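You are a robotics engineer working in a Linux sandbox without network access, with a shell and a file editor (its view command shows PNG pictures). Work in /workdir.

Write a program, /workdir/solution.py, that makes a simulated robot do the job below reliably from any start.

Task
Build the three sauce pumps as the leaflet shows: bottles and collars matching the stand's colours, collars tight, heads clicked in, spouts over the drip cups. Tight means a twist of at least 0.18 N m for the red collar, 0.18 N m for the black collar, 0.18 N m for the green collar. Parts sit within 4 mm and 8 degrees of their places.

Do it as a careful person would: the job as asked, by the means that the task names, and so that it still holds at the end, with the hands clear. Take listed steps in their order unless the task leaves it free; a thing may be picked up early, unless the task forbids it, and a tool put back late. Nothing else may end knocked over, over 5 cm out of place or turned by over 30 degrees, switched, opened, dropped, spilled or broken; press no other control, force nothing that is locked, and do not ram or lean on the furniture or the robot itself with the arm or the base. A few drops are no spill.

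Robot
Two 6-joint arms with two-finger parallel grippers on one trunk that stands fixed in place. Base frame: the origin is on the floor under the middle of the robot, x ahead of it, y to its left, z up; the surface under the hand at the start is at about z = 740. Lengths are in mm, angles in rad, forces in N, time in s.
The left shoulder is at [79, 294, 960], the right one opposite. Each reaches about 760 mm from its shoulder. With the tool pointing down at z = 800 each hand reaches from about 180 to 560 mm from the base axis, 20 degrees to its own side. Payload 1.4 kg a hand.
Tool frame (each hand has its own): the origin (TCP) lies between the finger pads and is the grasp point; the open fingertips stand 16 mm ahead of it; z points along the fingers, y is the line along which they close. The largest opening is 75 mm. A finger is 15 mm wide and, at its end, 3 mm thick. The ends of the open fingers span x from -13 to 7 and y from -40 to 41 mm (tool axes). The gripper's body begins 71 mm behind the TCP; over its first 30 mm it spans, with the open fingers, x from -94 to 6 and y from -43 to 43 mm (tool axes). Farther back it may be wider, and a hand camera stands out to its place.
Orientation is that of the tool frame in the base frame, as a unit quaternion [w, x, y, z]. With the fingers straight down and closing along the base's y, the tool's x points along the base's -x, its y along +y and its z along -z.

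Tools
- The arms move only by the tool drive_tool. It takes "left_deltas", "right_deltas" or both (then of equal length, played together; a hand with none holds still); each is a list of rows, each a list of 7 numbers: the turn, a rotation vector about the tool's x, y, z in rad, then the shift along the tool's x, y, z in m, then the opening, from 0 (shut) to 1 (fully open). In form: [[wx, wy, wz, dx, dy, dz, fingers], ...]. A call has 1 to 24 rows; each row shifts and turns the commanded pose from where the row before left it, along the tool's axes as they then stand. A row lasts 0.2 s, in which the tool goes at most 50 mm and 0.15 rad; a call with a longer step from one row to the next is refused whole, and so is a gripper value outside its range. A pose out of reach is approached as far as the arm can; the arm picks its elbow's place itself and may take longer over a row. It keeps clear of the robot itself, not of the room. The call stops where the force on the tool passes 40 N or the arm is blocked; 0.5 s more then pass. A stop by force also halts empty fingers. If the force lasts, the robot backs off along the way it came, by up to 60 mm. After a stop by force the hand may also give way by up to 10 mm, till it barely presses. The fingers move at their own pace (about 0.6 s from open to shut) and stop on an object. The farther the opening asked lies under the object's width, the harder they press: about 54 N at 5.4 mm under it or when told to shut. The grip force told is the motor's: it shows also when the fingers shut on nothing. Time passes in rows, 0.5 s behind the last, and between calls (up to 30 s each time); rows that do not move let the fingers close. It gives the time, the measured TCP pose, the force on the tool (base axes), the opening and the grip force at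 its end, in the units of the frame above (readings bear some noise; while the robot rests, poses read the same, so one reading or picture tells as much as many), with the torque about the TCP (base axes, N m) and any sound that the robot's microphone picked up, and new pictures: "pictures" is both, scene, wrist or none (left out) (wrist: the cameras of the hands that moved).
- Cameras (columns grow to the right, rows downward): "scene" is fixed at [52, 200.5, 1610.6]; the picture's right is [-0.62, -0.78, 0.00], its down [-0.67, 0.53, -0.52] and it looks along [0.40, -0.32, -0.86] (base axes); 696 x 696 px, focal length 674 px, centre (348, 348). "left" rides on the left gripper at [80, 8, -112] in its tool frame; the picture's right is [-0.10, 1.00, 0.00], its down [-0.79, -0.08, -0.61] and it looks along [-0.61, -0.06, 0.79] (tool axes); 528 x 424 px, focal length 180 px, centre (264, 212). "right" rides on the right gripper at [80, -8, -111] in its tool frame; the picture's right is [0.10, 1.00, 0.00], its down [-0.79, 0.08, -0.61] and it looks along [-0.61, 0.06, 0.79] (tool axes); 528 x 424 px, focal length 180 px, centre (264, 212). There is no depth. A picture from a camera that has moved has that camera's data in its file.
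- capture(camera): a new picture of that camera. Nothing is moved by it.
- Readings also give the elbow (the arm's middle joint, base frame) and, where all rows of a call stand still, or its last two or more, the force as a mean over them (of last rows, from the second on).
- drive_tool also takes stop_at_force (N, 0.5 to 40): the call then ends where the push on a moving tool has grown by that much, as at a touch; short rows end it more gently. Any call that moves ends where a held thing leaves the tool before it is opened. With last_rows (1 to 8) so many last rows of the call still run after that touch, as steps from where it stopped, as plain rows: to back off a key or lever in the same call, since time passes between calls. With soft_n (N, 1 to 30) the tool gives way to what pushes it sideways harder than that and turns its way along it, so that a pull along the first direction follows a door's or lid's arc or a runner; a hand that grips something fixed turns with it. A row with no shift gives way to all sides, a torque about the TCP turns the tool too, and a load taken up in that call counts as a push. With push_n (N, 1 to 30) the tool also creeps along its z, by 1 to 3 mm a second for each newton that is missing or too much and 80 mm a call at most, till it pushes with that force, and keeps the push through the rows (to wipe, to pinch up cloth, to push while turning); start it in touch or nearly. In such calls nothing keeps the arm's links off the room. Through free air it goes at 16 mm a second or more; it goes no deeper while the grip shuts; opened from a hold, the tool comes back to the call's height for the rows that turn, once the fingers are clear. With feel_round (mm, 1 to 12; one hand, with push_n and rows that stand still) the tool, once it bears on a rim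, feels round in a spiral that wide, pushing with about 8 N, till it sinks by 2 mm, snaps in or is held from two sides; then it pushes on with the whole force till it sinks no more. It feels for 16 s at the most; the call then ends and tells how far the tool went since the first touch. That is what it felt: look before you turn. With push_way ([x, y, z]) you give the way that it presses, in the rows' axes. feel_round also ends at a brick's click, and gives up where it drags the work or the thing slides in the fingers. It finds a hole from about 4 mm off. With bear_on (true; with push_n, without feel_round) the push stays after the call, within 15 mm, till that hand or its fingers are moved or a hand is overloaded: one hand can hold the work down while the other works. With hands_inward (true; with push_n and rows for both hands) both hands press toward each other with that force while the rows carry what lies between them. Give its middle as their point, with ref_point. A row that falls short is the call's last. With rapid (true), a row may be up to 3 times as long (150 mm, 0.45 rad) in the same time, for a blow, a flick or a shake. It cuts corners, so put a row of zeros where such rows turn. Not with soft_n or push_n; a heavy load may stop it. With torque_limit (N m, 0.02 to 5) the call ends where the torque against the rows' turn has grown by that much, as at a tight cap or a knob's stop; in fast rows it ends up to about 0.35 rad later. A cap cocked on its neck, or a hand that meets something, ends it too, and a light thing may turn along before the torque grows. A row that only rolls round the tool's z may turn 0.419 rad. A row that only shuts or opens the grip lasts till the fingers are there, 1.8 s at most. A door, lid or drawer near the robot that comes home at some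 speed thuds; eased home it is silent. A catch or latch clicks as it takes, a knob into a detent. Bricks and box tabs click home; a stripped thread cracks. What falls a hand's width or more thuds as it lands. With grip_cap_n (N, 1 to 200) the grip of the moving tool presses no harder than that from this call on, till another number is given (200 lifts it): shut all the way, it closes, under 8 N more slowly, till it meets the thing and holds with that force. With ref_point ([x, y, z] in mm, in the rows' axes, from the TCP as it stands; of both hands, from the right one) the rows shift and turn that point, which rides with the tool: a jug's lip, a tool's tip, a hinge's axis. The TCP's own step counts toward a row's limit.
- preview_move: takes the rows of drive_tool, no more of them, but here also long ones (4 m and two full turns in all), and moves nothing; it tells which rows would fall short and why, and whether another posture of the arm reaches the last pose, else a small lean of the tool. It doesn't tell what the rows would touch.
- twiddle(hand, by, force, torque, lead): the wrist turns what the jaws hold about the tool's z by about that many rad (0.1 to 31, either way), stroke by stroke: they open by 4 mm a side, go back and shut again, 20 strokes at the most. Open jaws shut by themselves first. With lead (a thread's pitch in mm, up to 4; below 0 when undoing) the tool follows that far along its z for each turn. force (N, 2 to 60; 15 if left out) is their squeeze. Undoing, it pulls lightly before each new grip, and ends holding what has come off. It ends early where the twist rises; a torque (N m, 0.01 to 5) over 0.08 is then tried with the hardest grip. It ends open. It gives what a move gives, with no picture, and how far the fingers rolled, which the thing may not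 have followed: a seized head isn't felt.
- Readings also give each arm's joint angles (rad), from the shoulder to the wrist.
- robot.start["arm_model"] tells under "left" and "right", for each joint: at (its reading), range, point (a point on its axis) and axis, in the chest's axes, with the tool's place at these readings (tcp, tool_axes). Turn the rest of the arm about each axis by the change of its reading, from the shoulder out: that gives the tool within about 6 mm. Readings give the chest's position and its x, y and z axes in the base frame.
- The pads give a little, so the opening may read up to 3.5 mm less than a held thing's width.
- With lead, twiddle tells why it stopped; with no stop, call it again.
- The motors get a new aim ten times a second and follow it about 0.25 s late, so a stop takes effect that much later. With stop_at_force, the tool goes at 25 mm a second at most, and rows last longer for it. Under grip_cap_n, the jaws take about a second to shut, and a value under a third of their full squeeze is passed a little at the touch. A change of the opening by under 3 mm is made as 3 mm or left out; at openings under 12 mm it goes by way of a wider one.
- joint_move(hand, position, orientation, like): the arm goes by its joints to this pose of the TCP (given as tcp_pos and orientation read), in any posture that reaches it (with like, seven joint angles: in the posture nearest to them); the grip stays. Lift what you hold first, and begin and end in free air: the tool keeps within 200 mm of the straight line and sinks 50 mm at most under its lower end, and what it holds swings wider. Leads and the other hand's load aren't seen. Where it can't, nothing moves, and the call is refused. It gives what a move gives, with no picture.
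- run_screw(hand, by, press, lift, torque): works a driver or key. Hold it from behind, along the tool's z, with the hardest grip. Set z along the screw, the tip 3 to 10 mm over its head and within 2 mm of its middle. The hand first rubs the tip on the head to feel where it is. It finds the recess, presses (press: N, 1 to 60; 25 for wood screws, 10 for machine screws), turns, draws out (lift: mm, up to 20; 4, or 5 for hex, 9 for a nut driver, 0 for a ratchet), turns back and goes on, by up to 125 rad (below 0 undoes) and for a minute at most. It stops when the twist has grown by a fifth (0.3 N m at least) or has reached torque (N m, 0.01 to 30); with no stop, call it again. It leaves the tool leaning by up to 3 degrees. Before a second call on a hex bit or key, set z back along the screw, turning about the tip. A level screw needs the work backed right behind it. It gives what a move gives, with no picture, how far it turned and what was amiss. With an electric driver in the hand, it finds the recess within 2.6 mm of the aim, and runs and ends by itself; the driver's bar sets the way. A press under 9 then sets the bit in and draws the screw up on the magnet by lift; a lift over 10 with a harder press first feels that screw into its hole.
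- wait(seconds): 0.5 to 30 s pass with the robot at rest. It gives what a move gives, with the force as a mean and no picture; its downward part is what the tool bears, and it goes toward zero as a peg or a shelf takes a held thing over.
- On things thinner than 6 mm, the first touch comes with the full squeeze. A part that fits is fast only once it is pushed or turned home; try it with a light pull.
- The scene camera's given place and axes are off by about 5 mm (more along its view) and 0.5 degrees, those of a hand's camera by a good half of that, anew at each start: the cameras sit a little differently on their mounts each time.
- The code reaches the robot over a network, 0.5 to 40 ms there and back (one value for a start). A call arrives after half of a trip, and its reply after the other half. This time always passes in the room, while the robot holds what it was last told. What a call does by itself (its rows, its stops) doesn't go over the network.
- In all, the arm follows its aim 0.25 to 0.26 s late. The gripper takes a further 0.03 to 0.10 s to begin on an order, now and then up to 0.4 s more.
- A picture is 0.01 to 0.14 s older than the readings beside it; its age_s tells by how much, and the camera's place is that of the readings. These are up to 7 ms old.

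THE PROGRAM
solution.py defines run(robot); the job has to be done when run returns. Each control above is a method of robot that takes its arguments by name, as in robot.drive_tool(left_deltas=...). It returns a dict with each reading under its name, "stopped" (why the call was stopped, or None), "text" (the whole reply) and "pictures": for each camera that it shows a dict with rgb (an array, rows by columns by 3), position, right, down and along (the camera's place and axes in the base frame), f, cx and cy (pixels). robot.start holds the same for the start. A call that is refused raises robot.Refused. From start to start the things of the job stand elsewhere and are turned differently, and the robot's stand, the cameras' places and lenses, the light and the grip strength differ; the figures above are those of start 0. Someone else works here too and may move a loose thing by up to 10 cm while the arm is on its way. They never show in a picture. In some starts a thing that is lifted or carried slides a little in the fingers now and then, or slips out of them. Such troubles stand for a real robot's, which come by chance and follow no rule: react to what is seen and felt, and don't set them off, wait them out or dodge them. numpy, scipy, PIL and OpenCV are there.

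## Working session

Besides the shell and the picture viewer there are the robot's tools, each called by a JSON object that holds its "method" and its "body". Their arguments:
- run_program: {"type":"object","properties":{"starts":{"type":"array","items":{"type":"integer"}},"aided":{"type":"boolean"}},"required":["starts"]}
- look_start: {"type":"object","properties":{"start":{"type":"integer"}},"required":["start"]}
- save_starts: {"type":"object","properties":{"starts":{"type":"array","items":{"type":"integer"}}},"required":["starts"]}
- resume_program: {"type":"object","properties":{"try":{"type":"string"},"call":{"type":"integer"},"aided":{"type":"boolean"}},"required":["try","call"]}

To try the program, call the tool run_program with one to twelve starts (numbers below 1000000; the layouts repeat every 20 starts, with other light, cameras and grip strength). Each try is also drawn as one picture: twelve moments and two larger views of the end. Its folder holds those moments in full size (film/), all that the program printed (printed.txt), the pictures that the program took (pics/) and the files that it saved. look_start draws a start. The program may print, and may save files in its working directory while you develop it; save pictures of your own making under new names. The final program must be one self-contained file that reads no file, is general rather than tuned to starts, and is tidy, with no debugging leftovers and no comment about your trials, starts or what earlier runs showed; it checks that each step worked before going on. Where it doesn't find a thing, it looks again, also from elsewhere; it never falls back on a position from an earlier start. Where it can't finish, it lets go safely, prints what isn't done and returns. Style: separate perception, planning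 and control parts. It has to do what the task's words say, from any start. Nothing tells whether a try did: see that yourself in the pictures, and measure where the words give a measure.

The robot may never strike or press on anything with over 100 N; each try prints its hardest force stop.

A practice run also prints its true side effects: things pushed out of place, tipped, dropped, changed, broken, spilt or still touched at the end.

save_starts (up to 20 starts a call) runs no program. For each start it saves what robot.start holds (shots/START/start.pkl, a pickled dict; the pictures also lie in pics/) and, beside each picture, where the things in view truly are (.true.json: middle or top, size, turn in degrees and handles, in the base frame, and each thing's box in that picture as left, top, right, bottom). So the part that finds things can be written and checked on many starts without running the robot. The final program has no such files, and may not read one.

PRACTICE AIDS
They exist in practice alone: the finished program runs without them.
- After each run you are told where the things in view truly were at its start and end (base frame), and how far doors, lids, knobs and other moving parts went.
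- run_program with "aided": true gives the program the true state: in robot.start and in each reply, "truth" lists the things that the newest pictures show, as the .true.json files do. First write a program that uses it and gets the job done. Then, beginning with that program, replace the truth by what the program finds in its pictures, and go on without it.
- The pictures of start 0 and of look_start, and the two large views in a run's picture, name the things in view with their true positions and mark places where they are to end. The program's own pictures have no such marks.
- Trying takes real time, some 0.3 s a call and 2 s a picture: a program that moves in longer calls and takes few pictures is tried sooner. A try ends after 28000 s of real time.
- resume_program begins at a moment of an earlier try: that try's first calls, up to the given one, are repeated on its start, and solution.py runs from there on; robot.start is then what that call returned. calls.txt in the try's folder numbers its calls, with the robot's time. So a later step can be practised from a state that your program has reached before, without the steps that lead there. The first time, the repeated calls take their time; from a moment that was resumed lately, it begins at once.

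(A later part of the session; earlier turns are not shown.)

```bash
cd /workdir; cat src/l_skills.py
```

```text
from k_looking import *

# ======================================================================================================================
# Control: handling the parts
# ======================================================================================================================

GRIP_FORCE = {"drip cup": 12, "bottle": 45, "tube": 45, "collar": 45, "spring": 25, "head": 45}
TOWING_GRIP, TOWING_STEP = 45, 12.0
TIGHT_TWIST, BEAR_DOWN, CLICK_PUSHES = 0.3, 2.5, (17, 23, 30)


def shows_tight(twists):
    """Whether the last twists, read step by step, lie surely above what the task asks for."""
    return twists[-1] >= 1.5 * TIGHT_TWIST or min(twists[-2:]) >= TIGHT_TWIST


class Hands:
    def __init__(self, lookout):
        self.lookout, self.control, self.world, self.random = lookout, lookout.control, lookout.world, lookout.random
        self.failed_grips = []

    def router(self, part, goals=(), ignoring=(), foreseen=()):
        return Router(self.world, part, goals, self.random, self.failed_grips, ignoring, foreseen)

    def holder(self, part):
        return next((arm for arm in self.world.arms if arm.held is part), None)

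    def _find_again(self, part, fit):
        if fit.support < 0.28:
            self.world.forget(part)
            raise Setback(f"the {part.kind} is not where it was", part.middle)

    def _pinch(self, arm, name, width, force):
        self.control.shut(arm, force)
        P('  shut', arm.opening, width, self.control.reply[arm.name + '_grasp_force'])  #dbg
        if not width - 4.5 < arm.opening < width + 2.5:
            raise Setback(f"the fingers have missed the {name}", arm.tool[:3, 3])

    def take(self, part, hold, earlier):
        """Lifts a part, or leaves it alone if a close look shows that the plan no longer suits it.

        That look is added to the earlier ones, and the more of them there are, the more leeway a plan has.
        """
        arm, control, world = hold.arm, self.control, self.world
        planned = Part(part.kind, hold.part_pose)
        part.pose, grip = planned.pose, inverse(planned.pose) @ hold.tool
        site, closing = apply(inverse(planned.pose), hold.site), hold.closing @ planned.pose[:3, :3]
        self.failed_grips.append(hold.tool)
        control.set_fingers(arm, hold.opening)
        control.go(arm, arm.readings_for(shift(hold.hand_way) @ hold.tool))
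        views = [self.lookout.look_from_above(), self.lookout.look(arm, part)][::-1]
        self._find_again(part, refit_resting(world, part, views + earlier, 4 * DEG, 2.5, may_flip=True))
        P('  truth', tell_truth(part))  #dbg
        before, now = self.router(part).hand_clearance(np.array([hold.tool, part.pose @ grip]), hold.opening)
        P('  room', before, now)  #dbg
        if farthest_shift(planned, part.pose) > 5 + 7 * len(earlier) or now < min(before, 2) - 1 - len(earlier):
            earlier.append(views[0])
            self.failed_grips.pop()
            return
        control.settle(arm, shift(0.85 * hold.hand_way) @ part.pose @ grip, 2.0, 1)
        control.glide(arm, part.pose @ grip, 9)
        refit_resting(world, part, [self.lookout.look(arm, part)])
        P('  at grip', pose_step(arm.tool, part.pose @ grip) * D6, control.force(arm))  #dbg
        if gap_between(arm.tool, part.pose @ grip)[0] > 7 or control.force(arm) @ unit(hold.hand_way) > 18:
            raise Setback(f"the way to the {part.kind} is blocked", part.middle)
        control.settle(arm, part.pose @ grip, 1.5, 1)
        in_hand = inverse(arm.tool) @ part.pose
        in_hand = turned(in_hand, rot_between(in_hand[:3, :3] @ closing, EY), apply(in_hand, site))
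        self._pinch(arm, part.kind, hold.width, GRIP_FORCE[part.kind.name])
        arm.held, arm.site, arm.held_width = part, site, arm.opening
        arm.in_hand = shift(-apply(in_hand, site)[1] * EY) @ in_hand
        refit_held(world, arm, self.lookout.look(arm))
        control.glide(arm, shift(hold.part_way) @ arm.tool)
        notice_slip(world, arm, self.lookout.look(arm))
        self.failed_grips.pop()
        earlier.clear()

    def bring(self, hold):
        """Carries the held part to the upper end of the straight way to a berth; gives False if it slid on the way."""
        arm = hold.arm
        self.control.go(arm, arm.readings_for(shift(hold.part_way) @ hold.tool))
        return not notice_slip(self.world, arm, self.lookout.look(arm))

    def _let_go(self, hold):
        """Opens the hand, draws it back and gives views of what it has left."""
        arm, part = hold.arm, hold.arm.held
        self.control.press(arm, 1, 2)
        self.control.release(arm, hold.opening)
        self.control.glide(arm, shift(hold.hand_way) @ arm.tool)
        return [self.lookout.look_from_above(), self.lookout.look(arm, part)][::-1]

    def put_down(self, hold):
        arm, part = hold.arm, hold.arm.held
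        self.control.settle(arm, shift(hold.part_way) @ hold.tool, 2.0, 1)
        self.control.glide(arm, shift(5 * EZ) @ hold.tool)
        self.control.sink(arm, 11)
        views = self._let_go(hold)
        part.pose = laid_to_rest(part.kind, shift(-part.kind.hover(part.pose) * EZ) @ part.pose)
        self._find_again(part, refit_resting(self.world, part, views, 6 * DEG, 4))

    def carry(self, router):
        """Brings the router's part above one of its goals, by way of other grips if need be; gives the hold there."""
        part, looks = router.part, []
        for _ in range(11):
            arm = self.holder(part)
            cost, holds = router.plan_leaving(arm) if arm else router.plan_taking()
            P('PLAN', 'leave' if arm else 'take', part.kind, part.middle, cost, *map(describe, holds))  #dbg
            if not holds:
                break
            if not arm:
                self.take(part, holds[0], looks)
            elif self.bring(holds[0]):
                if holds[0].berth in router.goals:
                    return holds[0]
                self.put_down(holds[0])
        raise Setback(f"no way for the {part.kind}")

    def set_aside(self, part, away_from=None):
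        self.put_down(self.carry(self.router(part).aim_at_free_places(away_from)))

    def _sight(self, arm, stack, mouth):
        """Finds a pump's parts one by one, from where the held part does not hide them."""
        tool = plan_sighting(self.world, arm, self.lookout.last_view[arm], stack, mouth)
        if tool is not None:
            self.control.glide(arm, tool)
        view = self.lookout.look(arm, *stack)
        steer_by(self.world, arm, view, stack, mouth)
        for part in stack[::-1]:
            refit_seated(self.world, part, [view], (0.1, 0.7))
        snap(view, [arm.held, *stack], self.world.all_but(None), 'sight', mouth, 60, 5)  #dbg

    def _tip_offset(self, arm, colour):
        """Looks where the held part's tip is from its mouth."""
        part, name = arm.held, arm.held.kind.name
        stack, mouth = self.world.stack(name, colour), self.world.spot(name, colour, FITTINGS[name].mouth)
        view = self.lookout.glance(arm) if stack else self.lookout.look(arm)
        if stack:
            steer_by(self.world, arm, view, stack, mouth)
        snap(view, [part, *stack], self.world.all_but(None), 'aim', mouth, 50, 6)  #dbg
        return apply(part.pose, on_axis(FITTINGS[name].tip)) - mouth, view

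    def _aim(self, arm, colour, offset):
        """Steers the held part's tip to an offset from its mouth, by sight; gives the offset that it got to."""
        part, fitting = arm.held, FITTINGS[arm.held.kind.name]
        target = self.world.spot(part.kind.name, colour, fitting.mouth) + offset
        for gain in (1, 1, 0.7, 0.7):
            self.control.glide(arm, blend(arm.tool, tool_over(arm, on_axis(fitting.tip), target), gain))
            miss = self._tip_offset(arm, colour)[0] - offset
            P('  miss', miss, np.degrees(part.pose[:2, 2]))  #dbg
            if norm(miss[:2]) < 0.25 + 0.35 * fitting.play and angle_between(part.pose[:3, 2], EZ) < 1.5 * DEG:
                break
        return offset + miss

    def insert(self, hold, colour):
        """Puts the held part into its pump: it aims, feels whether the tip goes in, and aims anew if not."""
        arm, part, control, world = hold.arm, hold.arm.held, self.control, self.world
        fitting, stack = FITTINGS[part.kind.name], world.stack(part.kind.name, colour)
        mouth, depth = world.spot(part.kind.name, colour, fitting.mouth), fitting.mouth - fitting.tip - hold.berth.pose[2, 3]

        def entered():
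            return fitting.mouth - apply(part.pose, on_axis(fitting.tip))[2]

        if fitting.play < 1:
            self._sight(arm, stack, mouth)
        if fitting.tip:
            control.glide(arm, tool_over(arm, np.zeros(3), mouth + 7 * EZ))
        hunch = Hunch(mouth - apply(tool_over(arm, on_axis(fitting.tip), mouth), arm.mount[:3, 3]), fitting.play)
        for attempt in range(9 if fitting.play < 1 else 5):
            start = self._aim(arm, colour, hunch.aim() + (3.5 if attempt else 5) * EZ)
            control.sink(arm, 10 - entered())
            P('  ENTERED', entered(), 'of', depth, 'from', start @ axes_from(EZ, hunch.sight), tell_truth(part))  #dbg
            if entered() > min(6.5, depth - 5):
                break
            offset, view = self._tip_offset(arm, colour)
            P('  on rim at', offset @ axes_from(EZ, hunch.sight))  #dbg
            if not notice_slip(world, arm, view):
                hunch.rule_out(start, offset)
                if attempt == 0 and part.kind is not HEAD:
                    hunch.feel_depth(offset)
            control.glide(arm, shift((6 + max(entered(), 0)) * EZ) @ arm.tool)
        else:
            control.glide(arm, shift(20 * EZ) @ arm.tool)
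            self.set_aside(part)
            raise Setback(f"the {part.kind} does not go in")
        if entered() > 6.5:
            control.sink(arm, depth + 3 - entered())
        P('  DOWN', entered(), 'of', depth)  #dbg
        views = self._let_go(hold)
        part.station = colour
        self.confirm(part, views)

    def confirm(self, part, views):
        """Makes sure that a part sits in its pump, by more views if these leave a doubt."""
        if sits_right(self.world, part, views):
            return
        views = self.lookout.look_around(part.middle + 15 * STAR, 2, part.middle[2] + np.array([70, 150]))
        if not views or not sits_right(self.world, part, views):
            part.station, part.fast = None, False
            raise Setback(f"the {part.kind} does not sit right", part.middle)

    def _close_in(self, part, height, width, angle):
        """Brings open fingers about a seated part, so that they can turn it; gives the stroke."""
        stroke = plan_stroke(self.world, part, apply(part.pose, on_axis(height)), width, angle)
        if stroke is None:
            raise Setback(f"no grip turns the {part.kind}")
        arm, centre = stroke.arm, apply(part.pose, on_axis(height))
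        P('STROKE', arm.name, np.degrees([angle, stroke.angle, np.arccos(-stroke.grip[2, 2])]))  #dbg
        self.control.set_fingers(arm, stroke.opening)
        self.control.go(arm, arm.readings_for(shift(centre + stroke.hand_way) @ stroke.grip))
        self._track(arm, part, height, self.lookout.look(arm, part))
        self.control.glide(arm, shift(apply(part.pose, on_axis(height))) @ stroke.grip, 10)
        return stroke

    def _track(self, arm, part, height, view):
        stack = self.world.stack(part.kind.name, part.station)
        steer_by(self.world, arm, view, stack if part.kind is HEAD else [part, *stack], apply(part.pose, on_axis(height)))
        if part.kind is HEAD:
            part.pose = seat_of(self.world, part, part.station)
            refit_head(self.world, part, [view], 50 * DEG)
        snap(view, [part, *stack], self.world.all_but(None), 'track', part.middle)  #dbg

    def _grip_axis(self, part, height, width, stroke, force):
        self._track(stroke.arm, part, height, self.lookout.glance(stroke.arm))
        self.control.settle(stroke.arm, shift(apply(part.pose, on_axis(height))) @ stroke.grip, 1.5, 1)
        self._pinch(stroke.arm, part.kind, width, force)

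    def _draw_back(self, part, stroke):
        self.control.glide(stroke.arm, shift(stroke.hand_way) @ stroke.arm.tool)
        self.confirm(part, [self.lookout.look(stroke.arm, part), self.lookout.look_from_above()])

    def tighten(self, collar):
        """Screws a collar down till the twist, less that of a stroke with open fingers, shows it tight."""
        control, height, width = self.control, COLLAR_HEIGHT / 2 + 1, 2 * COLLAR_RADIUS
        stroke = self._close_in(collar, height, width, -4 * np.pi)
        arm, count = stroke.arm, int(abs(stroke.angle) / (26 * DEG)) + 1
        idle, twists, swung = [], [0.0], abs(stroke.angle)
        for _ in range(count):
            control.swing(arm, collar.middle, stroke.angle / count)
            idle.append(control.twist(arm))
        for _ in range(int(7 * np.pi / abs(stroke.angle)) + 1):
            control.swing(arm, collar.middle, swung)
            self._grip_axis(collar, height, width, stroke, GRIP_FORCE["collar"])
            swung = 0.0
            while swung < abs(stroke.angle) - 3 * DEG and not shows_tight(twists):
                step = min((10 if collar.pose[2, 3] < NEARLY_TIGHT_LEVEL else 30) * DEG, abs(stroke.angle) - swung)
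                lead = THREAD_PITCH * step / (2 * np.pi)
                control.swing(arm, collar.middle, -step, -lead - BEAR_DOWN * (swung == 0))
                collar.pose[2, 3], swung = max(TIGHT_LEVEL, collar.pose[2, 3] - lead), swung + step
                twists.append(control.twist(arm) - np.median(idle))
            P('  twists', np.array(twists[-6:]) * 100, 'idle', np.array(idle) * 100, 'turned', (106 - collar.pose[2, 3]) * 120, 'off', arm.tool[:3, 3] - apply(collar.pose, on_axis(height)), control.force(arm), arm.opening)  #dbg
            collar.fast = shows_tight(twists)
            if collar.fast:
                control.swing(arm, collar.middle, 4 * DEG, BEAR_DOWN)
            control.release(arm, stroke.opening)
            if collar.fast:
                control.swing(arm, collar.middle, swung)
                return self._draw_back(collar, stroke)
        raise Setback(f"the {collar.kind} does not get tight")

    def click_in(self, head):
        """Turns a head's spout over its cup, as far as one grip allows, and once it is there pushes the head home."""
        control, height, width = self.control, (STEM_HEIGHT + HEAD_HEIGHT) / 2 + 1, 2 * KNOB_RADIUS
        stroke = self._close_in(head, height, width, spout_miss(head))
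        arm, swung, (low, high) = stroke.arm, 0.0, sorted((0, stroke.angle))
        self._grip_axis(head, height, width, stroke, GRIP_FORCE["head"])
        self._track(arm, head, height, self.lookout.glance(arm))
        for _ in range(3):
            angle, centre = np.clip(spout_miss(head), low - swung - 0.2, high - swung + 0.2), head.pose[:3, 3]
            P('  spout', np.degrees([spout_miss(head), angle]))  #dbg
            if abs(angle) < 1.5 * DEG:
                break
            control.swing(arm, centre, angle)
            head.pose, swung = turned(head.pose, rot(angle * EZ), centre), swung + angle
            self._track(arm, head, height, self.lookout.look(arm, head))
        if abs(spout_miss(head)) < 3.5 * DEG:
            self._push_home(arm, head)
        control.release(arm, stroke.opening)
        self._draw_back(head, replace(stroke, hand_way=rot(swung * EZ) @ stroke.hand_way))
        if not is_done(head):
            raise Setback("the head is not clicked in with its spout over the cup")

    def _push_home(self, arm, head):
        for force in CLICK_PUSHES:
            before = arm.tool[2, 3]  #dbg
            self.control.press(arm, force, 8)
            P('  push', force, head.fast, before - arm.tool[2, 3], self.control.force(arm))  #dbg
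            if head.fast:
                break
        self.control.press(arm, 1, 8)
        P('  relaxed', before - arm.tool[2, 3], self.control.force(arm))  #dbg

    def tow_board(self, offset, enough=lambda: False):
        """Slides the board by a peg or a socket, till that is at an offset from its first place or it is enough."""
        control, world = self.control, self.world

        def way_left(pin):
            return apply(world.first_place, pin + offset) - pin

        hold = plan_towing(world, way_left(np.array([0, HOLDER_YS[1], 0])))
        if hold is None:
            raise Setback("no grip slides the board")
        arm = hold.arm
        control.set_fingers(arm, hold.opening)
        control.go(arm, arm.readings_for(shift(hold.hand_way) @ hold.tool))
        for share in (0.4, 0):
            self.lookout.look(arm)
            control.glide(arm, shift(share * hold.hand_way) @ hold.tool, 9)
        self._pinch(arm, "peg or socket", hold.width, TOWING_GRIP)
        course = unit(way_left(hold.site)) @ world.first_place[:3, :3]
        for _ in range(24):
            way, ahead = way_left(hold.site), world.first_place[:3, :3] @ course
            P('  tow', way, control.force(arm))  #dbg
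            if way @ ahead < 2 or enough():
                break
            control.glide(arm, shift(0.5 * way - max(0.5 * way @ ahead - TOWING_STEP, 0) * ahead) @ arm.tool, 4)
            self.lookout.look_from_above()
        control.rest(arm, 10, soft_n=2)
        P('  eased', control.force(arm))  #dbg
        control.release(arm, hold.opening)
        control.glide(arm, shift(hold.hand_way) @ arm.tool)
        self.lookout.look_from_above()
        self.lookout.look(arm)
        P('  towed', pose_step(np.eye(4), world.first_place) * D6)  #dbg

    def come_free(self):
        """After a setback: opens an empty hand a little, and takes each hand up and away from what it may touch."""
        for arm in self.world.arms:
            if not arm.held and self.control.fingers[arm] == 0:
                self.control.release(arm, arm.opening + 10)
            space = Space(self.world, arm)
            if space.clearance(arm.q[None], 25)[0] < 25:
                self.control.follow(arm, plan_retreat(space), 15)
```

```bash
cd /workdir; cat src/j_control.py src/k_looking.py src/m_job.py
```

```text
from i_plans import *

# ======================================================================================================================
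# Control
# ======================================================================================================================

HOME = np.array([-0.75, -0.1, 1.75, 1.2, 1.57, -0.4])
LIGHT_PUSH, SINK_PER_ROW = 3.0, 1.9


class Setback(Exception):
    """A step did not come off; the job looks again, about the place if one is given, and tries anew."""

    def __init__(self, reason, place=None):
        super().__init__(reason)
        self.place = place


def reading_pose(reply, name):
    w, x, y, z = reply[f"{name}_orientation"]
    return frame(Rotation.from_quat([x, y, z, w]).as_matrix(), reply[f"{name}_tcp_pos"])


class Controller:
    """Drives the arms to poses on the board and keeps the world's record of them up to date."""

    def __init__(self, robot, world):
        self.robot, self.world = robot, world
        self.fingers = {arm: min(1.0, robot.start[f"{arm.name}_opening"] / MAX_OPENING) for arm in world.arms}
        self.reply = self._note(robot.start)
        for arm in world.arms:
            arm.mount = inverse(reading_pose(robot.start, arm.name)) @ picture_pose(robot.start["pictures"][arm.name])

    def _note(self, reply):
        for arm in self.world.arms:
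            arm.q = arm.chain.sharpen(np.delete(reply[f"{arm.name}_joint angles"], 2), reply[f"{arm.name}_tcp_pos"])
            arm.opening = reply[f"{arm.name}_opening"]
            if arm.held:
                arm.held.pose = arm.tool @ arm.in_hand
        return reply

    def picture(self, camera):
        return self.robot.capture(camera=camera)["pictures"][camera]

    def force(self, arm):
        return np.array(self.reply.get(f"{arm.name}_mean force") or self.reply[f"{arm.name}_wrist_force"])

    def twist(self, arm):
        return self.reply[f"{arm.name}_wrist_torque"][2]

    def _listen(self, arm):
        """A head that the hand works on snaps as it goes home, and pops as it comes out again."""
        sounds = re.findall(r"snap|click|pop", self.reply["text"].partition("heard")[2])
        heads = [part for part in self.world.parts if part.kind is HEAD and part.station]
        if sounds and heads:
            min(heads, key=lambda head: norm(head.pose[:3, 3] - arm.tool[:3, 3])).fast = sounds[-1] != "pop"

    @staticmethod
    def check_reach(arm, steps):
        """Refuses rows that would stretch the arm out, since it cannot be steered there."""
        poses = itertools.accumulate(frame(rot(steps[:, :3]), steps[:, 3:]), np.matmul, initial=arm.chain.forward(arm.q))
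        bend = arm.chain.inverse(np.array(list(poses)))[0][:, 2] - ELBOW_SET
        if bend.min() < min(bend[0] - 0.02, LEAST_BEND - 0.06):
            raise Setback("out of reach")

    def drive(self, arm, steps, **options):
        """Plays rows of turn and shift, in rad and mm."""
        self.check_reach(arm, np.asarray(steps))
        rows = [[*map(float, step[:3]), *map(float, step[3:] / 1000), self.fingers[arm]] for step in np.asarray(steps)]
        for first in range(0, len(rows), 24):
            try:
                reply = self.robot.drive_tool(**{f"{arm.name}_deltas": rows[first:first + 24]}, **options)
            except self.robot.Refused as refusal:
                raise Setback(str(refusal)) from refusal
            self.reply = self._note(reply)
            self._listen(arm)
            self._check_hold(arm)
            if reply["stopped"]:
                raise Setback(reply["stopped"], arm.tool[:3, 3])
            if "would meet" in reply["text"]:
                raise Setback("the robot is in its own way")

    def _check_hold(self, arm):
        part = arm.held
        if part and arm.opening < 2.5:
            self.world.parts.remove(part)
            arm.held = None
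            raise Setback(f"the {part.kind} has left the hand", part.middle)
        if part and arm.opening < arm.held_width - 4:
            arm.held_width = arm.opening
            raise Setback(f"the {part.kind} has shifted in the hand")

    def rest(self, arm, rows=2, **options):
        self.drive(arm, np.zeros((rows, 6)), **options)

    def set_fingers(self, arm, width, **options):
        self.fingers[arm] = float(np.clip(width / MAX_OPENING, 0, 1))
        self.rest(arm, 1, **options)

    def shut(self, arm, force):
        self.set_fingers(arm, 0, grip_cap_n=force)
        self.rest(arm)

    def release(self, arm, width):
        arm.held = None
        self.set_fingers(arm, width)
        self.rest(arm)

    @staticmethod
    def steps_along(arm, postures, pace, gentle=True):
        """Rows that lead through closely spaced postures at a pace in mm a row, starting and ending gently."""
        poses = arm.chain.forward(postures)
        small = pose_step(poses[:-1], poses[1:])
        length = np.r_[0, np.cumsum(np.maximum(norm(small[:, 3:]), min(pace, 40) / 0.12 * norm(small[:, :3])))] + 1e-9
        marks = [0.0]
        while marks[-1] < length[-1]:
            room = min(marks[-1], length[-1] - marks[-1])
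            marks.append(marks[-1] + (min(pace, 8 + 0.7 * room) if gentle else pace))
        marks = np.array(marks) * length[-1] / marks[-1]
        poses = arm.chain.forward(np.stack([np.interp(marks, length, column) for column in postures.T], -1))
        local = inverse(poses[:-1]) @ poses[1:]
        return np.c_[rotvec(local[:, :3, :3]), local[:, :3, 3]]

    def follow(self, arm, path, pace=40.0):
        """Goes through free air along straight ways between postures."""
        fine = np.vstack([np.linspace(a, b, 40) for a, b in zip([arm.q, *path[1:]], path[1:])])
        self.drive(arm, self.steps_along(arm, fine, pace))
        if joint_way(arm.q, path[-1]) > 14:
            self.drive(arm, self.steps_along(arm, np.linspace(arm.q, path[-1], 10), pace))

    def go(self, arm, posture):
        """Takes the arm to a posture by a free way, with the other arm out of it."""
        if posture is not HOME:
            self.park(self.world.other(arm))
        path = plan_path(Space(self.world, arm), posture)
        if path is None:
            raise Setback("no free way")
        self.follow(arm, path)

    def park(self, arm):
        if joint_way(arm.q, HOME) > 60:
            self.go(arm, HOME)

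    def glide(self, arm, goal, pace=15.0, **options):
        """Moves the tool straight to a pose."""
        if arm.model.solve(goal)[1] < -0.03:
            raise Setback("out of reach")
        start, end = arm.chain.forward(np.array([arm.q, arm.readings_for(goal)]))
        postures = arm.chain.inverse(blend(start, end, np.linspace(0, 1, 12)))[0]
        self.drive(arm, self.steps_along(arm, postures, pace, pace > 8), **options)

    def settle(self, arm, goal, tolerance=1.0, tries=3):
        """Glides to a pose in free air, and on till the readings agree with it."""
        for _ in range(tries):
            way, turn = gap_between(arm.tool, goal)
            if way < tolerance and turn < tolerance * 0.6 * DEG:
                return
            self.glide(arm, goal)

    @staticmethod
    def downward(arm, force):
        """The options of a call that pushes straight down."""
        return {"push_n": force, "push_way": [float(v) for v in -arm.tool[2, :3]]}

    def press(self, arm, force, rows):
        self.rest(arm, rows, **self.downward(arm, force))

    def sink(self, arm, distance):
        """Lowers the tool with a light push till it has gone that far or is held up; gives how far it went."""
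        start, gone = arm.tool[2, 3], 0.0
        while gone < distance - 1.5:
            rows = int(np.clip((distance - gone) / SINK_PER_ROW + 0.5, 2, 12))
            self.press(arm, LIGHT_PUSH, rows)
            before, gone = gone, start - arm.tool[2, 3]
            P('  sink', rows, gone - before, self.force(arm))  #dbg
            if gone - before < 0.4 * SINK_PER_ROW * rows:
                break
        return gone

    def swing(self, arm, centre, angle, rise=0.0):
        """Turns the tool about the vertical through a point, and lets it rise or sink meanwhile."""
        shares = np.linspace(0, 1, int(abs(angle) / 0.1) + 3)[1:]
        poses = [shift(t * rise * EZ) @ turned(arm.tool, rot(t * angle * EZ), centre) for t in shares]
        self.drive(arm, self.steps_along(arm, np.array([arm.q, *map(arm.readings_for, poses)]), 40, False))
from j_control import *

# ======================================================================================================================
# Control: looking
# ======================================================================================================================

WORK_LOW, WORK_HIGH = np.array([-232.0, -470, -9]), np.array([262.0, 450, 135])
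ROOM_LOW, ROOM_HIGH = np.array([-260.0, -560, -6]), np.array([330.0, 660, 230])


def grid_over(low, high, step=40.0):
    x, y = np.meshgrid(np.arange(low[0], high[0] + 1, step), np.arange(low[1], high[1] + 1, step))
    return np.stack([x, y, 0 * x + 10], -1).reshape(-1, 3)


class Lookout:
    """Takes pictures, moving the hands for them where need be, and brings the world's record in line with them."""

    def __init__(self, control, random):
        self.control, self.world, self.random = control, control.world, random
        self.last_view = {}

    def look(self, arm, *unsure):
        """A hand camera's view, located by what rests in it, the unsure parts aside."""
        before = arm.tool  #dbg
        view = self.last_view[arm] = hand_view(self.world, arm, self.control.picture(arm.name), unsure)
        P('  look' if view.located else 'NOT LOCATED', arm.name[0], view.fit.count, view.fit.support, pose_step(before, arm.tool) * D6)  #dbg
        return view

    def glance(self, arm):
        """A hand camera's view, placed by the readings alone."""
        return View(self.control.picture(arm.name), arm.tool @ arm.mount,
                    GRIPPER.bodies(inverse(arm.mount), arm.opening)[:3])

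    def look_from_above(self):
        view = scene_view(self.world, self.control.picture("scene"))
        follow_board(self.world, view)
        return view

    def find_mount(self, arm):
        pictures, openings = [], []
        for width in (MAX_OPENING, 25):
            self.control.set_fingers(arm, width)
            self.control.rest(arm)
            pictures.append(self.control.picture(arm.name))
            openings.append(arm.opening)
        arm.mount = fit_mount(arm, pictures, openings).pose

    def look_around(self, points, count, heights=(160, 240), arms=None, earlier=()):
        """Views of these points from new sides, by whichever hand gets the better ones."""
        views, bodies = [], self.world.bodies()

        def seen_from(view):
            quality = sight_quality(view, points, view.pose, view.covered(view.robot, 8))
            return view.eye, quality * in_sight(bodies, view.eye, points)

        seen = [seen_from(view) for view in earlier]
        for _ in range(count):
            options = [(gain * (1 if joint_way(arm.q, HOME) > 60 else 0.6), arm, q) for arm in arms or self.world.arms
                       for q, gain in plan_look(self.world, arm, self.last_view[arm], points, seen, heights, self.random)]
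            for _, arm, q in sorted(options, key=lambda option: -option[0])[:8]:
                try:
                    self.control.go(arm, q)
                except Setback:
                    continue
                view = self.look(arm)
                seen.append(seen_from(view))
                if view.located:
                    views.append(view)
                break
        return views

    def survey(self):
        """Calibrates the arms and finds the leaflet, the heaps and the parts."""
        world, (left, right) = self.world, self.world.arms
        first = scene_view(world, self.control.robot.start["pictures"]["scene"])
        locate_scene_camera(world, first)
        behind = Shape(UNKNOWN).box((BOARD_HALF[0] + 30, -600, TABLE_Z), (400, 600, 300)).finish()
        beside = Shape(UNKNOWN).box((-300, BOARD_HALF[1] + 70, TABLE_Z), (400, 700, 190)).finish()
        world.unseen = [Body(behind, np.eye(4)), Body(beside, np.eye(4))]
        views = []
        for arm in world.arms:
            self.find_mount(arm)
            views.append(self.look(arm))
        views, points = [view for view in views if view.located], grid_over(WORK_LOW + 40, WORK_HIGH - 30)
        views += self.look_around(points[points[:, 1] > 80], 6, (190, 260), [left], views)
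        views += self.look_around(points[points[:, 1] < 200], 2, (190, 260), [right], views)
        views += self.look_around(points[points[:, 1] < 200], 7, (150, 230), [right], views)
        self.control.park(right)
        views.append(scene_view(world, self.control.picture("scene")))
        locate_scene_camera(world, views[-1])
        first.pose = world.scene_pose
        leaflet = find_leaflet(views + [first])
        world.obstacles, world.unseen = ([leaflet], []) if leaflet else ([], world.unseen[:1])
        find_missing(world, views, WORK_LOW, WORK_HIGH, ["bottle"])
        world.obstacles += find_heaps(world, views + [first], ROOM_LOW, ROOM_HIGH)
        find_missing(world, views, WORK_LOW, WORK_HIGH)
        P('SURVEY leaflet', leaflet and leaflet.pose[:3, 3], 'missing', *world.missing())  #dbg
        if world.missing():
            views += self.look_around(points, 5, (110, 200), earlier=views)
            find_missing(world, views, WORK_LOW, WORK_HIGH)
            P('SURVEY missing', *world.missing())  #dbg

    def search(self, place=None):
        """Takes stock anew of the parts about a place, or of all."""
        low, high = WORK_LOW, WORK_HIGH + self.world.board_shift() * EX
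        if place is not None:
            low, high = np.maximum(place - (160, 160, 400), low), np.minimum(place + (160, 160, 400), high)
        points = grid_over(low + 40, high - 30, 40 if place is None else 30)
        self.look_from_above()
        views = self.look_around(points, 14 if place is None else 5, (130, 230))
        for arm in self.world.arms:
            self.control.park(arm)
        views.append(self.look_from_above())
        check_loose_parts(self.world, views, low, high)
        check_pumps(self.world, views)
        find_missing(self.world, views, low, high + 50 * EZ)
        recognise_seated(self.world)
        P('SEARCHED', place, 'missing', *self.world.missing())  #dbg
from l_skills import *

# ======================================================================================================================
# The job
# ======================================================================================================================

MOST_SETBACKS, FARTHEST_TOW = 7, 110.0


def lies_behind_rack(part):
    return part.middle[0] > RACK_X + 10 and part.middle[1] < -80


class Job:
    def __init__(self, robot):
        first = robot.start["pictures"]["scene"]
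        self.world = World(find_board(View(first, picture_pose(first))))
        self.control = Controller(robot, self.world)
        self.lookout = Lookout(self.control, np.random.default_rng(0))
        self.hands = Hands(self.lookout)
        self.setbacks = Counter()

    def undone(self):
        """The name and the pump of each part that is not done, in the leaflet's order."""
        parts = {task: self.world.seated(*task) for task in itertools.product(FITTINGS, STATION_Y)}
        return [task for task, part in parts.items() if part is None or not is_done(part)]

    def next_task(self):
        """Within a step, the pump that is farthest from the parts comes first, and one that gave trouble last."""
        undone = self.undone()
        given_up = {colour for name, colour in undone if self.setbacks[name, colour] >= MOST_SETBACKS}
        tasks = [task for task in undone if task[1] not in given_up]
        tasks = [task for task in tasks if task[0] == tasks[0][0]]
        side = sum(np.sign(part.middle[1]) for part in self.world.loose() if tasks and part.kind.name == tasks[0][0])
        return min(tasks, key=lambda task: (self.setbacks[task] // 2, side * STATION_Y[task[1]]), default=None)

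    def choose(self, name, colour):
        """A router for the part that is best put in next."""
        def suits(part):
            return part.kind.name == name and part.kind.colour in ("", colour) and part.station is None

        def router_for(part, ignoring=()):
            return self.hands.router(part, berths_in_pump(self.world, part, colour), ignoring)

        for part in [arm.held for arm in self.world.arms if arm.held]:
            if suits(part) and self.setbacks[name, colour] % 2:
                return router_for(part)
            self.hands.set_aside(part)
        if not any(map(suits, self.world.parts)):
            self.lookout.search()
        parts, plans = sorted(filter(suits, self.world.parts), key=lambda part: part.middle[0] - 3 * part.middle[2]), []
        for router in map(router_for, parts):
            plans.append((router.plan_taking()[0], router))
            if plans[-1][0] < REGRASP_COST:
                break
        cost, router = min(plans, key=lambda plan: plan[0], default=(NO_WAY, None))
        if cost < AWKWARD_COST + 12 - 4 * self.setbacks[name, colour]:
            return router
        for part in parts:
            for other in self.world.loose():
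                if other is not part and other.distance(apply(part.pose, part.skin), 70).min() < 70:
                    if router_for(part, [other]).plan_taking()[0] < min(cost - 4, AWKWARD_COST + 4):
                        self.hands.set_aside(other, part.middle)
                        return router_for(part)
        for part in filter(lies_behind_rack, parts):
            if self.world.board_shift() < FARTHEST_TOW - 20:
                self.draw_board_near(part)
                return router_for(part)
        if cost < NO_WAY:
            return router
        raise Setback(f"no {name} can be taken", parts[0].middle if parts else None)

    def draw_board_near(self, part):
        """Slides the board toward the robot, till its rack no longer keeps the hand from a part on the table."""
        for other in self.world.loose():
            if other.middle[1] < 250 and apply(other.pose, other.kind.corners)[:, 0].min() < -BOARD_HALF[0]:
                self.hands.set_aside(other)
        self.hands.tow_board(-FARTHEST_TOW * EX, lambda: self.hands.router(part).cost_of_taking() < 4.5)

    def put_board_back(self):
        if self.world.board_shift() > 6 and self.setbacks["board"] < 4 and not any(arm.held for arm in self.world.arms):
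            self.setbacks["board"] += 1
            self.attempt(self.hands.tow_board, np.zeros(3))

    def make_way(self):
        """Picks up early, and sets aside, each part that the pumps would put out of reach once they stand."""
        foreseen = [Part(kind, upright((POCKET_X, y, FITTINGS[kind.name].seat)))
                    for y in STATION_Y.values() for kind in (BOTTLES["red"], TUBE)]
        for part in sorted(self.world.loose(), key=lambda part: part.middle[0]):
            if part.kind.name not in ("drip cup", "bottle") and abs(part.middle[1]) < 195 and part.middle[0] > 0:
                if part in self.world.parts and self.hands.router(part, foreseen=foreseen).cost_of_taking() > 5:
                    P('EARLY', part.kind, part.middle)  #dbg
                    self.attempt(self.hands.set_aside, part)

    def do(self, name, colour):
        part = self.world.seated(name, colour)
        P('TASK', name, colour, 'fasten' if part else 'place')  #dbg
        if part is None:
            self.hands.insert(self.hands.carry(self.choose(name, colour)), colour)
        elif name == "collar":
            self.hands.tighten(part)
        else:
            self.hands.click_in(part)

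    def attempt(self, action, *arguments):
        """Tells whether an action came off, and recovers if not."""
        try:
            action(*arguments)
        except Setback as setback:
            self.recover(setback)
            return False
        return True

    def recover(self, setback):
        """Gets the hands clear and takes stock where the trouble was; a part that is lost meanwhile is looked for too."""
        for _ in range(3):
            P('SETBACK', setback, setback.place)  #dbg
            try:
                self.hands.come_free()
                if setback.place is not None and not any(arm.held for arm in self.world.arms):
                    self.lookout.search(setback.place)
                return
            except Setback as further:
                setback = setback if further.place is None else further

    def build(self):
        while task := self.next_task():
            checkpoint(self, task)  #dbg
            if not self.attempt(self.do, *task):
                self.setbacks[task] += 1
            elif not any(map(lies_behind_rack, self.world.loose())):
                self.put_board_back()

    def audit(self):
        """Looks over the stand once more; what has got out of place counts as not done."""
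        shown = [part for part in self.world.parts if part.station and part.kind in (CUP, HEAD)]
        if shown:
            views = self.lookout.look_around(np.array([part.middle for part in shown]), 2, (220, 290))
            above = self.lookout.look_from_above()
            for part in shown:
                if part in self.world.parts:
                    self.attempt(self.hands.confirm, part, best_views(views, part, 2) + [above])

    def finish(self):
        """Leaves nothing in the hands, and the hands clear."""
        for arm in self.world.arms:
            for _ in range(3):
                try:
                    if arm.held:
                        self.hands.set_aside(arm.held)
                    self.control.park(arm)
                    break
                except Setback as setback:
                    self.recover(Setback(str(setback)))

    def run(self):
        self.lookout.survey()
        checkpoint(self, None)  #dbg
        self.make_way()
        self.complete()

    def complete(self):
        for _ in range(3):
            self.build()
            self.put_board_back()
            self.audit()
            if self.next_task() is None:
                break
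        self.finish()
        for name, colour in self.undone():
            print(f"Not done: the {name} of the {colour} pump.")
        if not self.undone():
            print("All three pumps are built.")


def run(robot):
    Job(robot).run()
```

```bash
cd /workdir; cat src/e_world.py src/f_track.py
```

```text
from d_vision import *
from dbg import P, D6, snap, tell_truth, describe, checkpoint  #dbg

# ======================================================================================================================
# Perception: what is known of the room, and where the hands' cameras are in it
# ======================================================================================================================


class World:
    """unseen holds room that is shunned till it has been looked at, and doubted the places where a part was not.

    first_place is the pose at which the board lay at the start.
    """

    def __init__(self, base_pose):
        self.base_pose = base_pose
        self.arms = [ArmState(name, base_pose) for name in ("left", "right")]
        self.parts, self.obstacles, self.unseen, self.doubted = [], [], [], []
        self.scene_pose, self.first_place = None, np.eye(4)
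        self.rejected = []  #dbg

    def bodies(self, without=()):
        """All that rests in the room."""
        held = [arm.held for arm in self.arms]
        return FIXTURE + self.obstacles + [p for p in self.parts if p not in held and p not in without]

    def all_but(self, part):
        """Everything else that may hide a part, held things too."""
        return FIXTURE + self.obstacles + [p for p in self.parts if p is not part]

    def other(self, arm):
        return self.arms[1 - self.arms.index(arm)]

    def missing(self):
        return list((Counter(KIT) - Counter(part.kind for part in self.parts)).elements())

    def loose(self):
        return [body for body in self.bodies() if isinstance(body, Part) and body.station is None]

    def seated(self, name, colour):
        return next((part for part in self.parts if part.kind.name == name and part.station == colour), None)

    def stack(self, name, colour):
        """The parts of a pump that guide the named one, the foremost first."""
        return [self.seated(guide, colour) for guide in FITTINGS[name].guides]

    def spot(self, name, colour, level):
        """The point at a level on the axis along which the named part goes in."""
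        for guide in self.stack(name, colour)[:1]:
            return apply(guide.pose, on_axis(level - guide.pose[2, 3]))
        return np.array([RING_X if name == CUP.name else POCKET_X, STATION_Y[colour], level])

    def board_shift(self):
        """How far the rack has come from its first place."""
        rack = np.array([RACK_X, HOLDER_YS[1], 0])
        return norm(apply(self.first_place, rack) - rack)

    def forget(self, part):
        self.parts.remove(part)
        self.doubted.append(part.middle)


def fit_mount(arm, pictures, openings):
    """Finds where the hand's camera sits from the outlines of the fingers."""
    views = [View(picture, arm.mount) for picture in pictures]

    def measure(pose, about):
        pairs = []
        for view, opening in zip(views, openings):
            view.pose, bodies = pose, GRIPPER.bodies(np.eye(4), opening)[:3]
            edges = Edges(view, bodies[:2], bodies)
            pairs.append((edges, -edges.jacobian(about)))
        return pairs

    return fit_pose(arm.mount, np.zeros(3), spread(0.1 * DEG, 1.5), measure, (5, 3, 2, 1, 0.7))


def hand_view(world, arm, picture, unsure=()):
    """A hand camera's picture with its true pose, found from what rests in it; the arm's calibration learns from it."""
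    tool_in_camera = inverse(arm.mount)
    guess, pivot = arm.tool @ arm.mount, tool_in_camera[:3, 3]
    view = View(picture, guess, GRIPPER.bodies(tool_in_camera, arm.opening)[:3], world.other(arm).bodies())
    scene, doubt = world.bodies(), arm.model.doubt(arm.q)
    if arm.held:
        scene = scene + [Body(arm.held.shape, arm.tool @ arm.in_hand)]
    blur = view.focal * (np.sqrt(doubt.diagonal()[:3].max()) + np.sqrt(doubt.diagonal()[3:].max()) / 300)
    marks = FIXTURE if len(Edges(view, FIXTURE, scene)) > 350 else world.bodies(unsure)
    fit = fit_camera(view, marks, scene, doubt, (2.5, 1.2, 0.7), pivot) if blur < 3.5 else Fit(guess, None)
    if fit.support < 0.45:
        first, view.pose = fit, guess
        search_camera(view, 4 * doubt, pivot)
        fit = max(first, fit_camera(view, marks, scene, doubt, (6, 3, 1.5, 1, 0.7), pivot), key=lambda f: f.support)
    view.located = fit.support > 0.33 and fit.count > 25
    view.pose, view.fit = fit.pose if view.located else guess, fit
    if view.located:
        arm.saw_tool_at(view.pose @ tool_in_camera, fit.information / 4 + np.linalg.inv(spread(0.1, 100)))
    return view


def scene_view(world, picture):
    view = View(picture, world.base_pose @ picture_pose(picture) if world.scene_pose is None else world.scene_pose)
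    view.others = [body for arm in world.arms for body in arm.bodies()]
    return view


def locate_scene_camera(world, view):
    world.scene_pose = fit_camera(view, FIXTURE, world.bodies(), spread(0.03, 15), (8, 4, 2, 1, 0.7)).pose


def follow_board(world, view):
    """The board is loose. If the fixed camera shows it pushed, all that does not ride on it gets its new place."""
    others = [body for body in world.all_but(None) if body not in FIXTURE]

    def fit(turn, way, widths):
        covariance = np.diag(np.square([1e-5, 1e-5, turn, way, way, 1e-3]))
        return fit_body([view], FIXTURE[0], others, covariance, widths, along=FIXTURE[1:])

    still, pushed = fit(1e-5, 1e-3, (1,)), fit(0.05, 20, (14, 7, 3, 1.5, 1))
    if pushed.support < max(0.3, still.support + 0.08):
        return
    back = inverse(pushed.pose)
    P('BOARD MOVED', pose_step(np.eye(4), pushed.pose) * D6, still.support, pushed.support)  #dbg
    view.pose = world.scene_pose = back @ world.scene_pose
    world.first_place = back @ world.first_place
    for body in world.obstacles + world.unseen + [part for part in world.loose() if ground(part.middle) < 0]:
        body.pose = back @ body.pose
    for arm in world.arms:
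        arm.model.move_frame(back)
        arm.seen_miss = np.zeros(6)
from f_detect import *

# ======================================================================================================================
# Perception: keeping track of the parts that are known
# ======================================================================================================================

FINE, COARSE = (2.5, 1.2, 0.7, 0.6), (6, 3, 1.5, 1, 0.7)


def farthest_shift(part, pose):
    """How far a part's surface would have to go for it to take this pose; a turn that does not show is left out."""
    if not part.kind.turns:
        pose = frame(rot_between(part.pose[:3, 2], pose[:3, 2]) @ part.pose[:3, :3], pose[:3, 3])
    return norm(apply(pose, part.kind.corners) - apply(part.pose, part.kind.corners)).max()


def refit_resting(world, part, views, turn=2 * DEG, way=1.5, may_flip=False):
    """Corrects the pose of a part that lies loose, if the views bear it out."""
    scene = world.all_but(part)
    fit = fit_part(views, part, scene, turn, way, (3, 1.5, 1, 0.7))
    if may_flip and part.kind.name in ("bottle", "drip cup", "collar"):
        rival = fit_part(views, Part(part.kind, flipped(part.kind, part.pose)), scene, turn, 2 * way, COARSE)
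        P('  flip', fit.support, rival.support)  #dbg
        upright_bias = 0.05 * np.sign(np.round(part.pose[2, 2]))
        fit = rival if rival.support > max(0.4, fit.support + 0.02 + upright_bias) else fit
    if may_flip and part.kind is HEAD:
        rivals = [fit_part(views, Part(HEAD, pose), scene, 4 * turn, way, COARSE) for pose in spun(part.pose, 10)]
        rival = max(rivals, key=lambda fit: fit.merit)
        P('  spin', fit.merit, rival.merit)  #dbg
        fit = rival if rival.merit > fit.merit + 0.05 * fit.count else fit
    P('  refit', part.kind, pose_step(part.pose @ shift(part.shape.centre), fit.pose @ shift(part.shape.centre)) * D6, fit.count, fit.support)  #dbg
    if fit.good:
        part.pose = fit.pose
    snap(views[0], [part], world.bodies(), 'refit', part.middle)  #dbg
    return fit


def refit_seated(world, part, views, way, along=()):
    """Corrects the place of a part that stands plumb, and of those that go along with it.

    way is the doubt about it: one number, or one along the first view's line of sight and one across it.
    """
    centre = on_axis(part.shape.centre[2])
    sight, deep = axes_from(EZ, apply(part.pose, centre) - views[0].eye), np.broadcast_to(way, 2)
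    covariance = block_diag(np.diag(np.square([0.001, 0.001, 0.03])), sight * np.square([deep[1], deep[0], 0.4]) @ sight.T)
    fit = fit_body(views, part, [body for body in world.all_but(part) if body not in along], covariance, FINE, centre, along)
    P('  seated' if not along else '  track', part.kind, apply(fit.pose, centre) - apply(part.pose, centre), fit.count, fit.support)  #dbg
    if fit.usable:
        moved = upright(apply(fit.pose, centre) * (1, 1, 0) + part.pose[2, 3] * EZ, heading(fit.pose[:3, 0]))
        motion = moved @ inverse(part.pose)
        for body in (part, *along):
            body.pose = motion @ body.pose
    return fit


def refit_head(world, head, views, reach=np.pi):
    """Turns a seated head to where the views show its spout. Till it is clicked in, it leans and swings freely."""
    scene, covariance = world.all_but(head), np.diag(np.square([0.05, 0.05, 0.15, 0.7, 0.7, 0.8]))
    angles = heading(head.pose[:3, 0]) + np.arange(-reach, reach, 12 * DEG)
    fit = max((fit_body(views, Body(head.shape, pose), scene, covariance, (4, 2, 1, 0.7), np.zeros(3))
               for pose in upright(head.pose[:3, 3], angles)), key=lambda fit: fit.merit)
    P('  head', pose_step(head.pose, fit.pose) * D6, 'heading', np.degrees(heading(fit.pose[:3, 0])), fit.count, fit.support, tell_truth(head))  #dbg
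    if fit.good:
        head.pose = upright(head.pose[:3, 3], heading(fit.pose[:3, 0]))
    return fit


def steer_by(world, arm, view, stack, point):
    """Corrects the hand's pose, across the line of sight to a point, by where a pump's parts show in its view."""
    sight = axes_from(point - view.eye, EZ)
    covariance = block_diag((0.25 * DEG) ** 2 * np.eye(3), sight * np.square([1.5, 1.5, 0.1]) @ sight.T)
    fit = fit_body([view], stack[0], [body for body in world.all_but(stack[0]) if body not in stack], covariance, FINE,
                   apply(inverse(stack[0].pose), point), stack[1:])
    P('  steer', apply(fit.pose @ inverse(stack[0].pose), point) - point, fit.count, fit.support)  #dbg
    if fit.usable:
        back = stack[0].pose @ inverse(fit.pose)
        view.pose = back @ view.pose
        arm.saw_tool_at(back @ arm.tool)


def fit_held(world, arm, view, swing, slide, widths):
    """The held part's pose, if it may have swung between the pads and slid across the line of sight."""
    part, tool = arm.held, arm.tool[:3, :3]
    sight = axes_from(apply(part.pose, arm.site) - view.eye, tool[:, 1])
    covariance = block_diag(tool * np.square([0.7 * DEG, swing, 0.7 * DEG]) @ tool.T,
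                            sight * np.square([slide, 0.5, 0.05]) @ sight.T)
    return fit_body([view], part, world.all_but(part), covariance, widths, arm.site)


def set_held(arm, pose):
    P('  in hand', arm.held.kind, pose_step(arm.in_hand @ shift(arm.site), inverse(arm.tool) @ pose @ shift(arm.site)) * D6)  #dbg
    arm.held.pose, arm.in_hand = pose, inverse(arm.tool) @ pose


def refit_held(world, arm, view):
    fit = fit_held(world, arm, view, 0.7 * DEG, 1.2, FINE)
    if fit.good:
        set_held(arm, fit.pose)


def notice_slip(world, arm, view):
    """Corrects the held part's pose in the hand only if another one fits clearly better; tells whether it did.

    A picture hardly shows a slip along the line of sight, so that share is inferred: things slip downward.
    """
    part = arm.held
    firm = fit_held(world, arm, view, 0.3 * DEG, 0.4, FINE[1:])
    slipped = max((fit_held(world, arm, view, *doubt) for doubt in (
        (3 * DEG, 2, FINE), (8 * DEG, 5, COARSE), (20 * DEG, 8, (12, *COARSE)))), key=lambda fit: fit.support)
    moved = farthest_shift(part, slipped.pose)
    P('  slip?', firm.count, firm.support, slipped.count, slipped.support, moved)  #dbg
    slid = slipped.good and slipped.support > firm.support + max(0.07, 5.5 / slipped.count) and moved > 1
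    if slid:
        site, closing = apply(part.pose, arm.site), arm.tool[:3, 1]
        sight, down = unit(site - view.eye), closing * closing[2] - EZ
        shown = down - sight * (sight @ down)
        fall = max(0, (apply(slipped.pose, arm.site) - site) @ shown / (shown @ shown + 0.05))
        set_held(arm, shift(fall * (sight @ down) * sight) @ slipped.pose)
        refit_held(world, arm, view)
    snap(view, [part], world.all_but(None), 'slipped' if slid else 'held', part.middle)  #dbg
    return slid


def check_loose_parts(world, views, low, high):
    """Corrects the loose parts between two corners, and strikes out those that the views show to be gone."""
    for part in world.loose():
        near = best_views(views, part, 5) if (part.middle > low).all() and (part.middle < high).all() else []
        if near:
            fit = refit_resting(world, part, near, 4 * DEG, 2.5, may_flip=True)
            if fit.count > 60 and fit.support < 0.3:
                world.parts.remove(part)
                P('  struck out', part.kind, part.middle)  #dbg


def seat_of(world, part, colour):
    """The pose, nearest in its heading, at which a part sits in a pump."""
    name = part.kind.name
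    lowest = {"collar": TIGHT_LEVEL, "head": CLICKED_LEVEL}.get(name, FITTINGS[name].seat)
    level = lowest if part.fast else np.clip(part.pose[2, 3], lowest, FITTINGS[name].seat)
    return upright(world.spot(name, colour, level), heading(part.pose[:3, 0]))


def spout_miss(head):
    """The angle by which a head has to turn for its spout to be over the cup."""
    return wrap(SPOUT_HEADING - heading(head.pose[:3, 0]))


def is_done(part):
    """Whether a part that sits in its pump needs no more work."""
    if part.kind is HEAD:
        return part.fast and abs(spout_miss(part)) < 5 * DEG
    return part.fast or part.kind.name != "collar"


def sits_right(world, part, views):
    """Whether the views bear out that a part sits in its pump; its pose and those of the parts under it follow them."""
    stack, part.pose = world.stack(part.kind.name, part.station), seat_of(world, part, part.station)
    if part.kind is HEAD:
        refit_seated(world, stack[0], views, 1.5, stack[1:])
        part.pose = seat_of(world, part, part.station)
        fit = refit_head(world, part, views)
        snap(views[0], [Body(part.shape, fit.pose)], world.all_but(part), 'sits', part.middle)  #dbg
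        return fit.support > 0.42 and gap_between(fit.pose, part.pose)[0] < 3.5
    if stack:
        refit_seated(world, part, views, 1.5, stack)
    seat = seat_of(world, part, part.station)
    seated = refit_seated(world, part, views, 0.5 if stack else 2.0)
    free = fit_body(views, part, world.all_but(part), spread(10 * DEG, 5), COARSE)
    P('  sits?', part.kind, part.pose[:3, 3] - seat[:3, 3], np.degrees(heading(part.pose[:3, 0])), seated.count, seated.support, 'free', free.support, pose_step(part.pose, free.pose) * D6, tell_truth(part))  #dbg
    snap(views[0], [part], world.bodies(), 'sits', part.middle)  #dbg
    if free.good and free.support > seated.support + 0.15 and farthest_shift(part, free.pose) > 2.5:
        part.pose = free.pose
        return False
    return seated.support > 0.2 and norm(part.pose[:2, 3] - seat[:2, 3]) < 3.7


def check_pumps(world, views):
    """Strikes out each pump whose bottle the views show to be gone from its pocket."""
    for colour in STATION_Y:
        bottle = world.seated("bottle", colour)
        if bottle:
            fit = fit_body(best_views(views, bottle, 4), bottle, world.all_but(bottle), spread(0.02, 1.5), (3, 1.5, 1, 0.7))
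            P('  pump', colour, fit.count, fit.support)  #dbg
            if fit.count > 100 and fit.support < 0.2:
                world.parts = [part for part in world.parts if part.station != colour or part.kind is CUP]


def recognise_seated(world):
    """Gives a station to each part that was taken for loose but sits in an empty place of a pump."""
    for name, colour in itertools.product(FITTINGS, STATION_Y):
        for part in world.loose():
            if part.kind.name == name and part.kind.colour in ("", colour) and all(world.stack(name, colour)):
                if part.kind is SPRING and part.pose[2, 2] < 0:
                    part.pose = flipped(SPRING, part.pose)
                leeway = 12 if part.kind is HEAD else 3.5
                if not world.seated(name, colour) and farthest_shift(part, seat_of(world, part, colour)) < leeway:
                    part.station = colour
```

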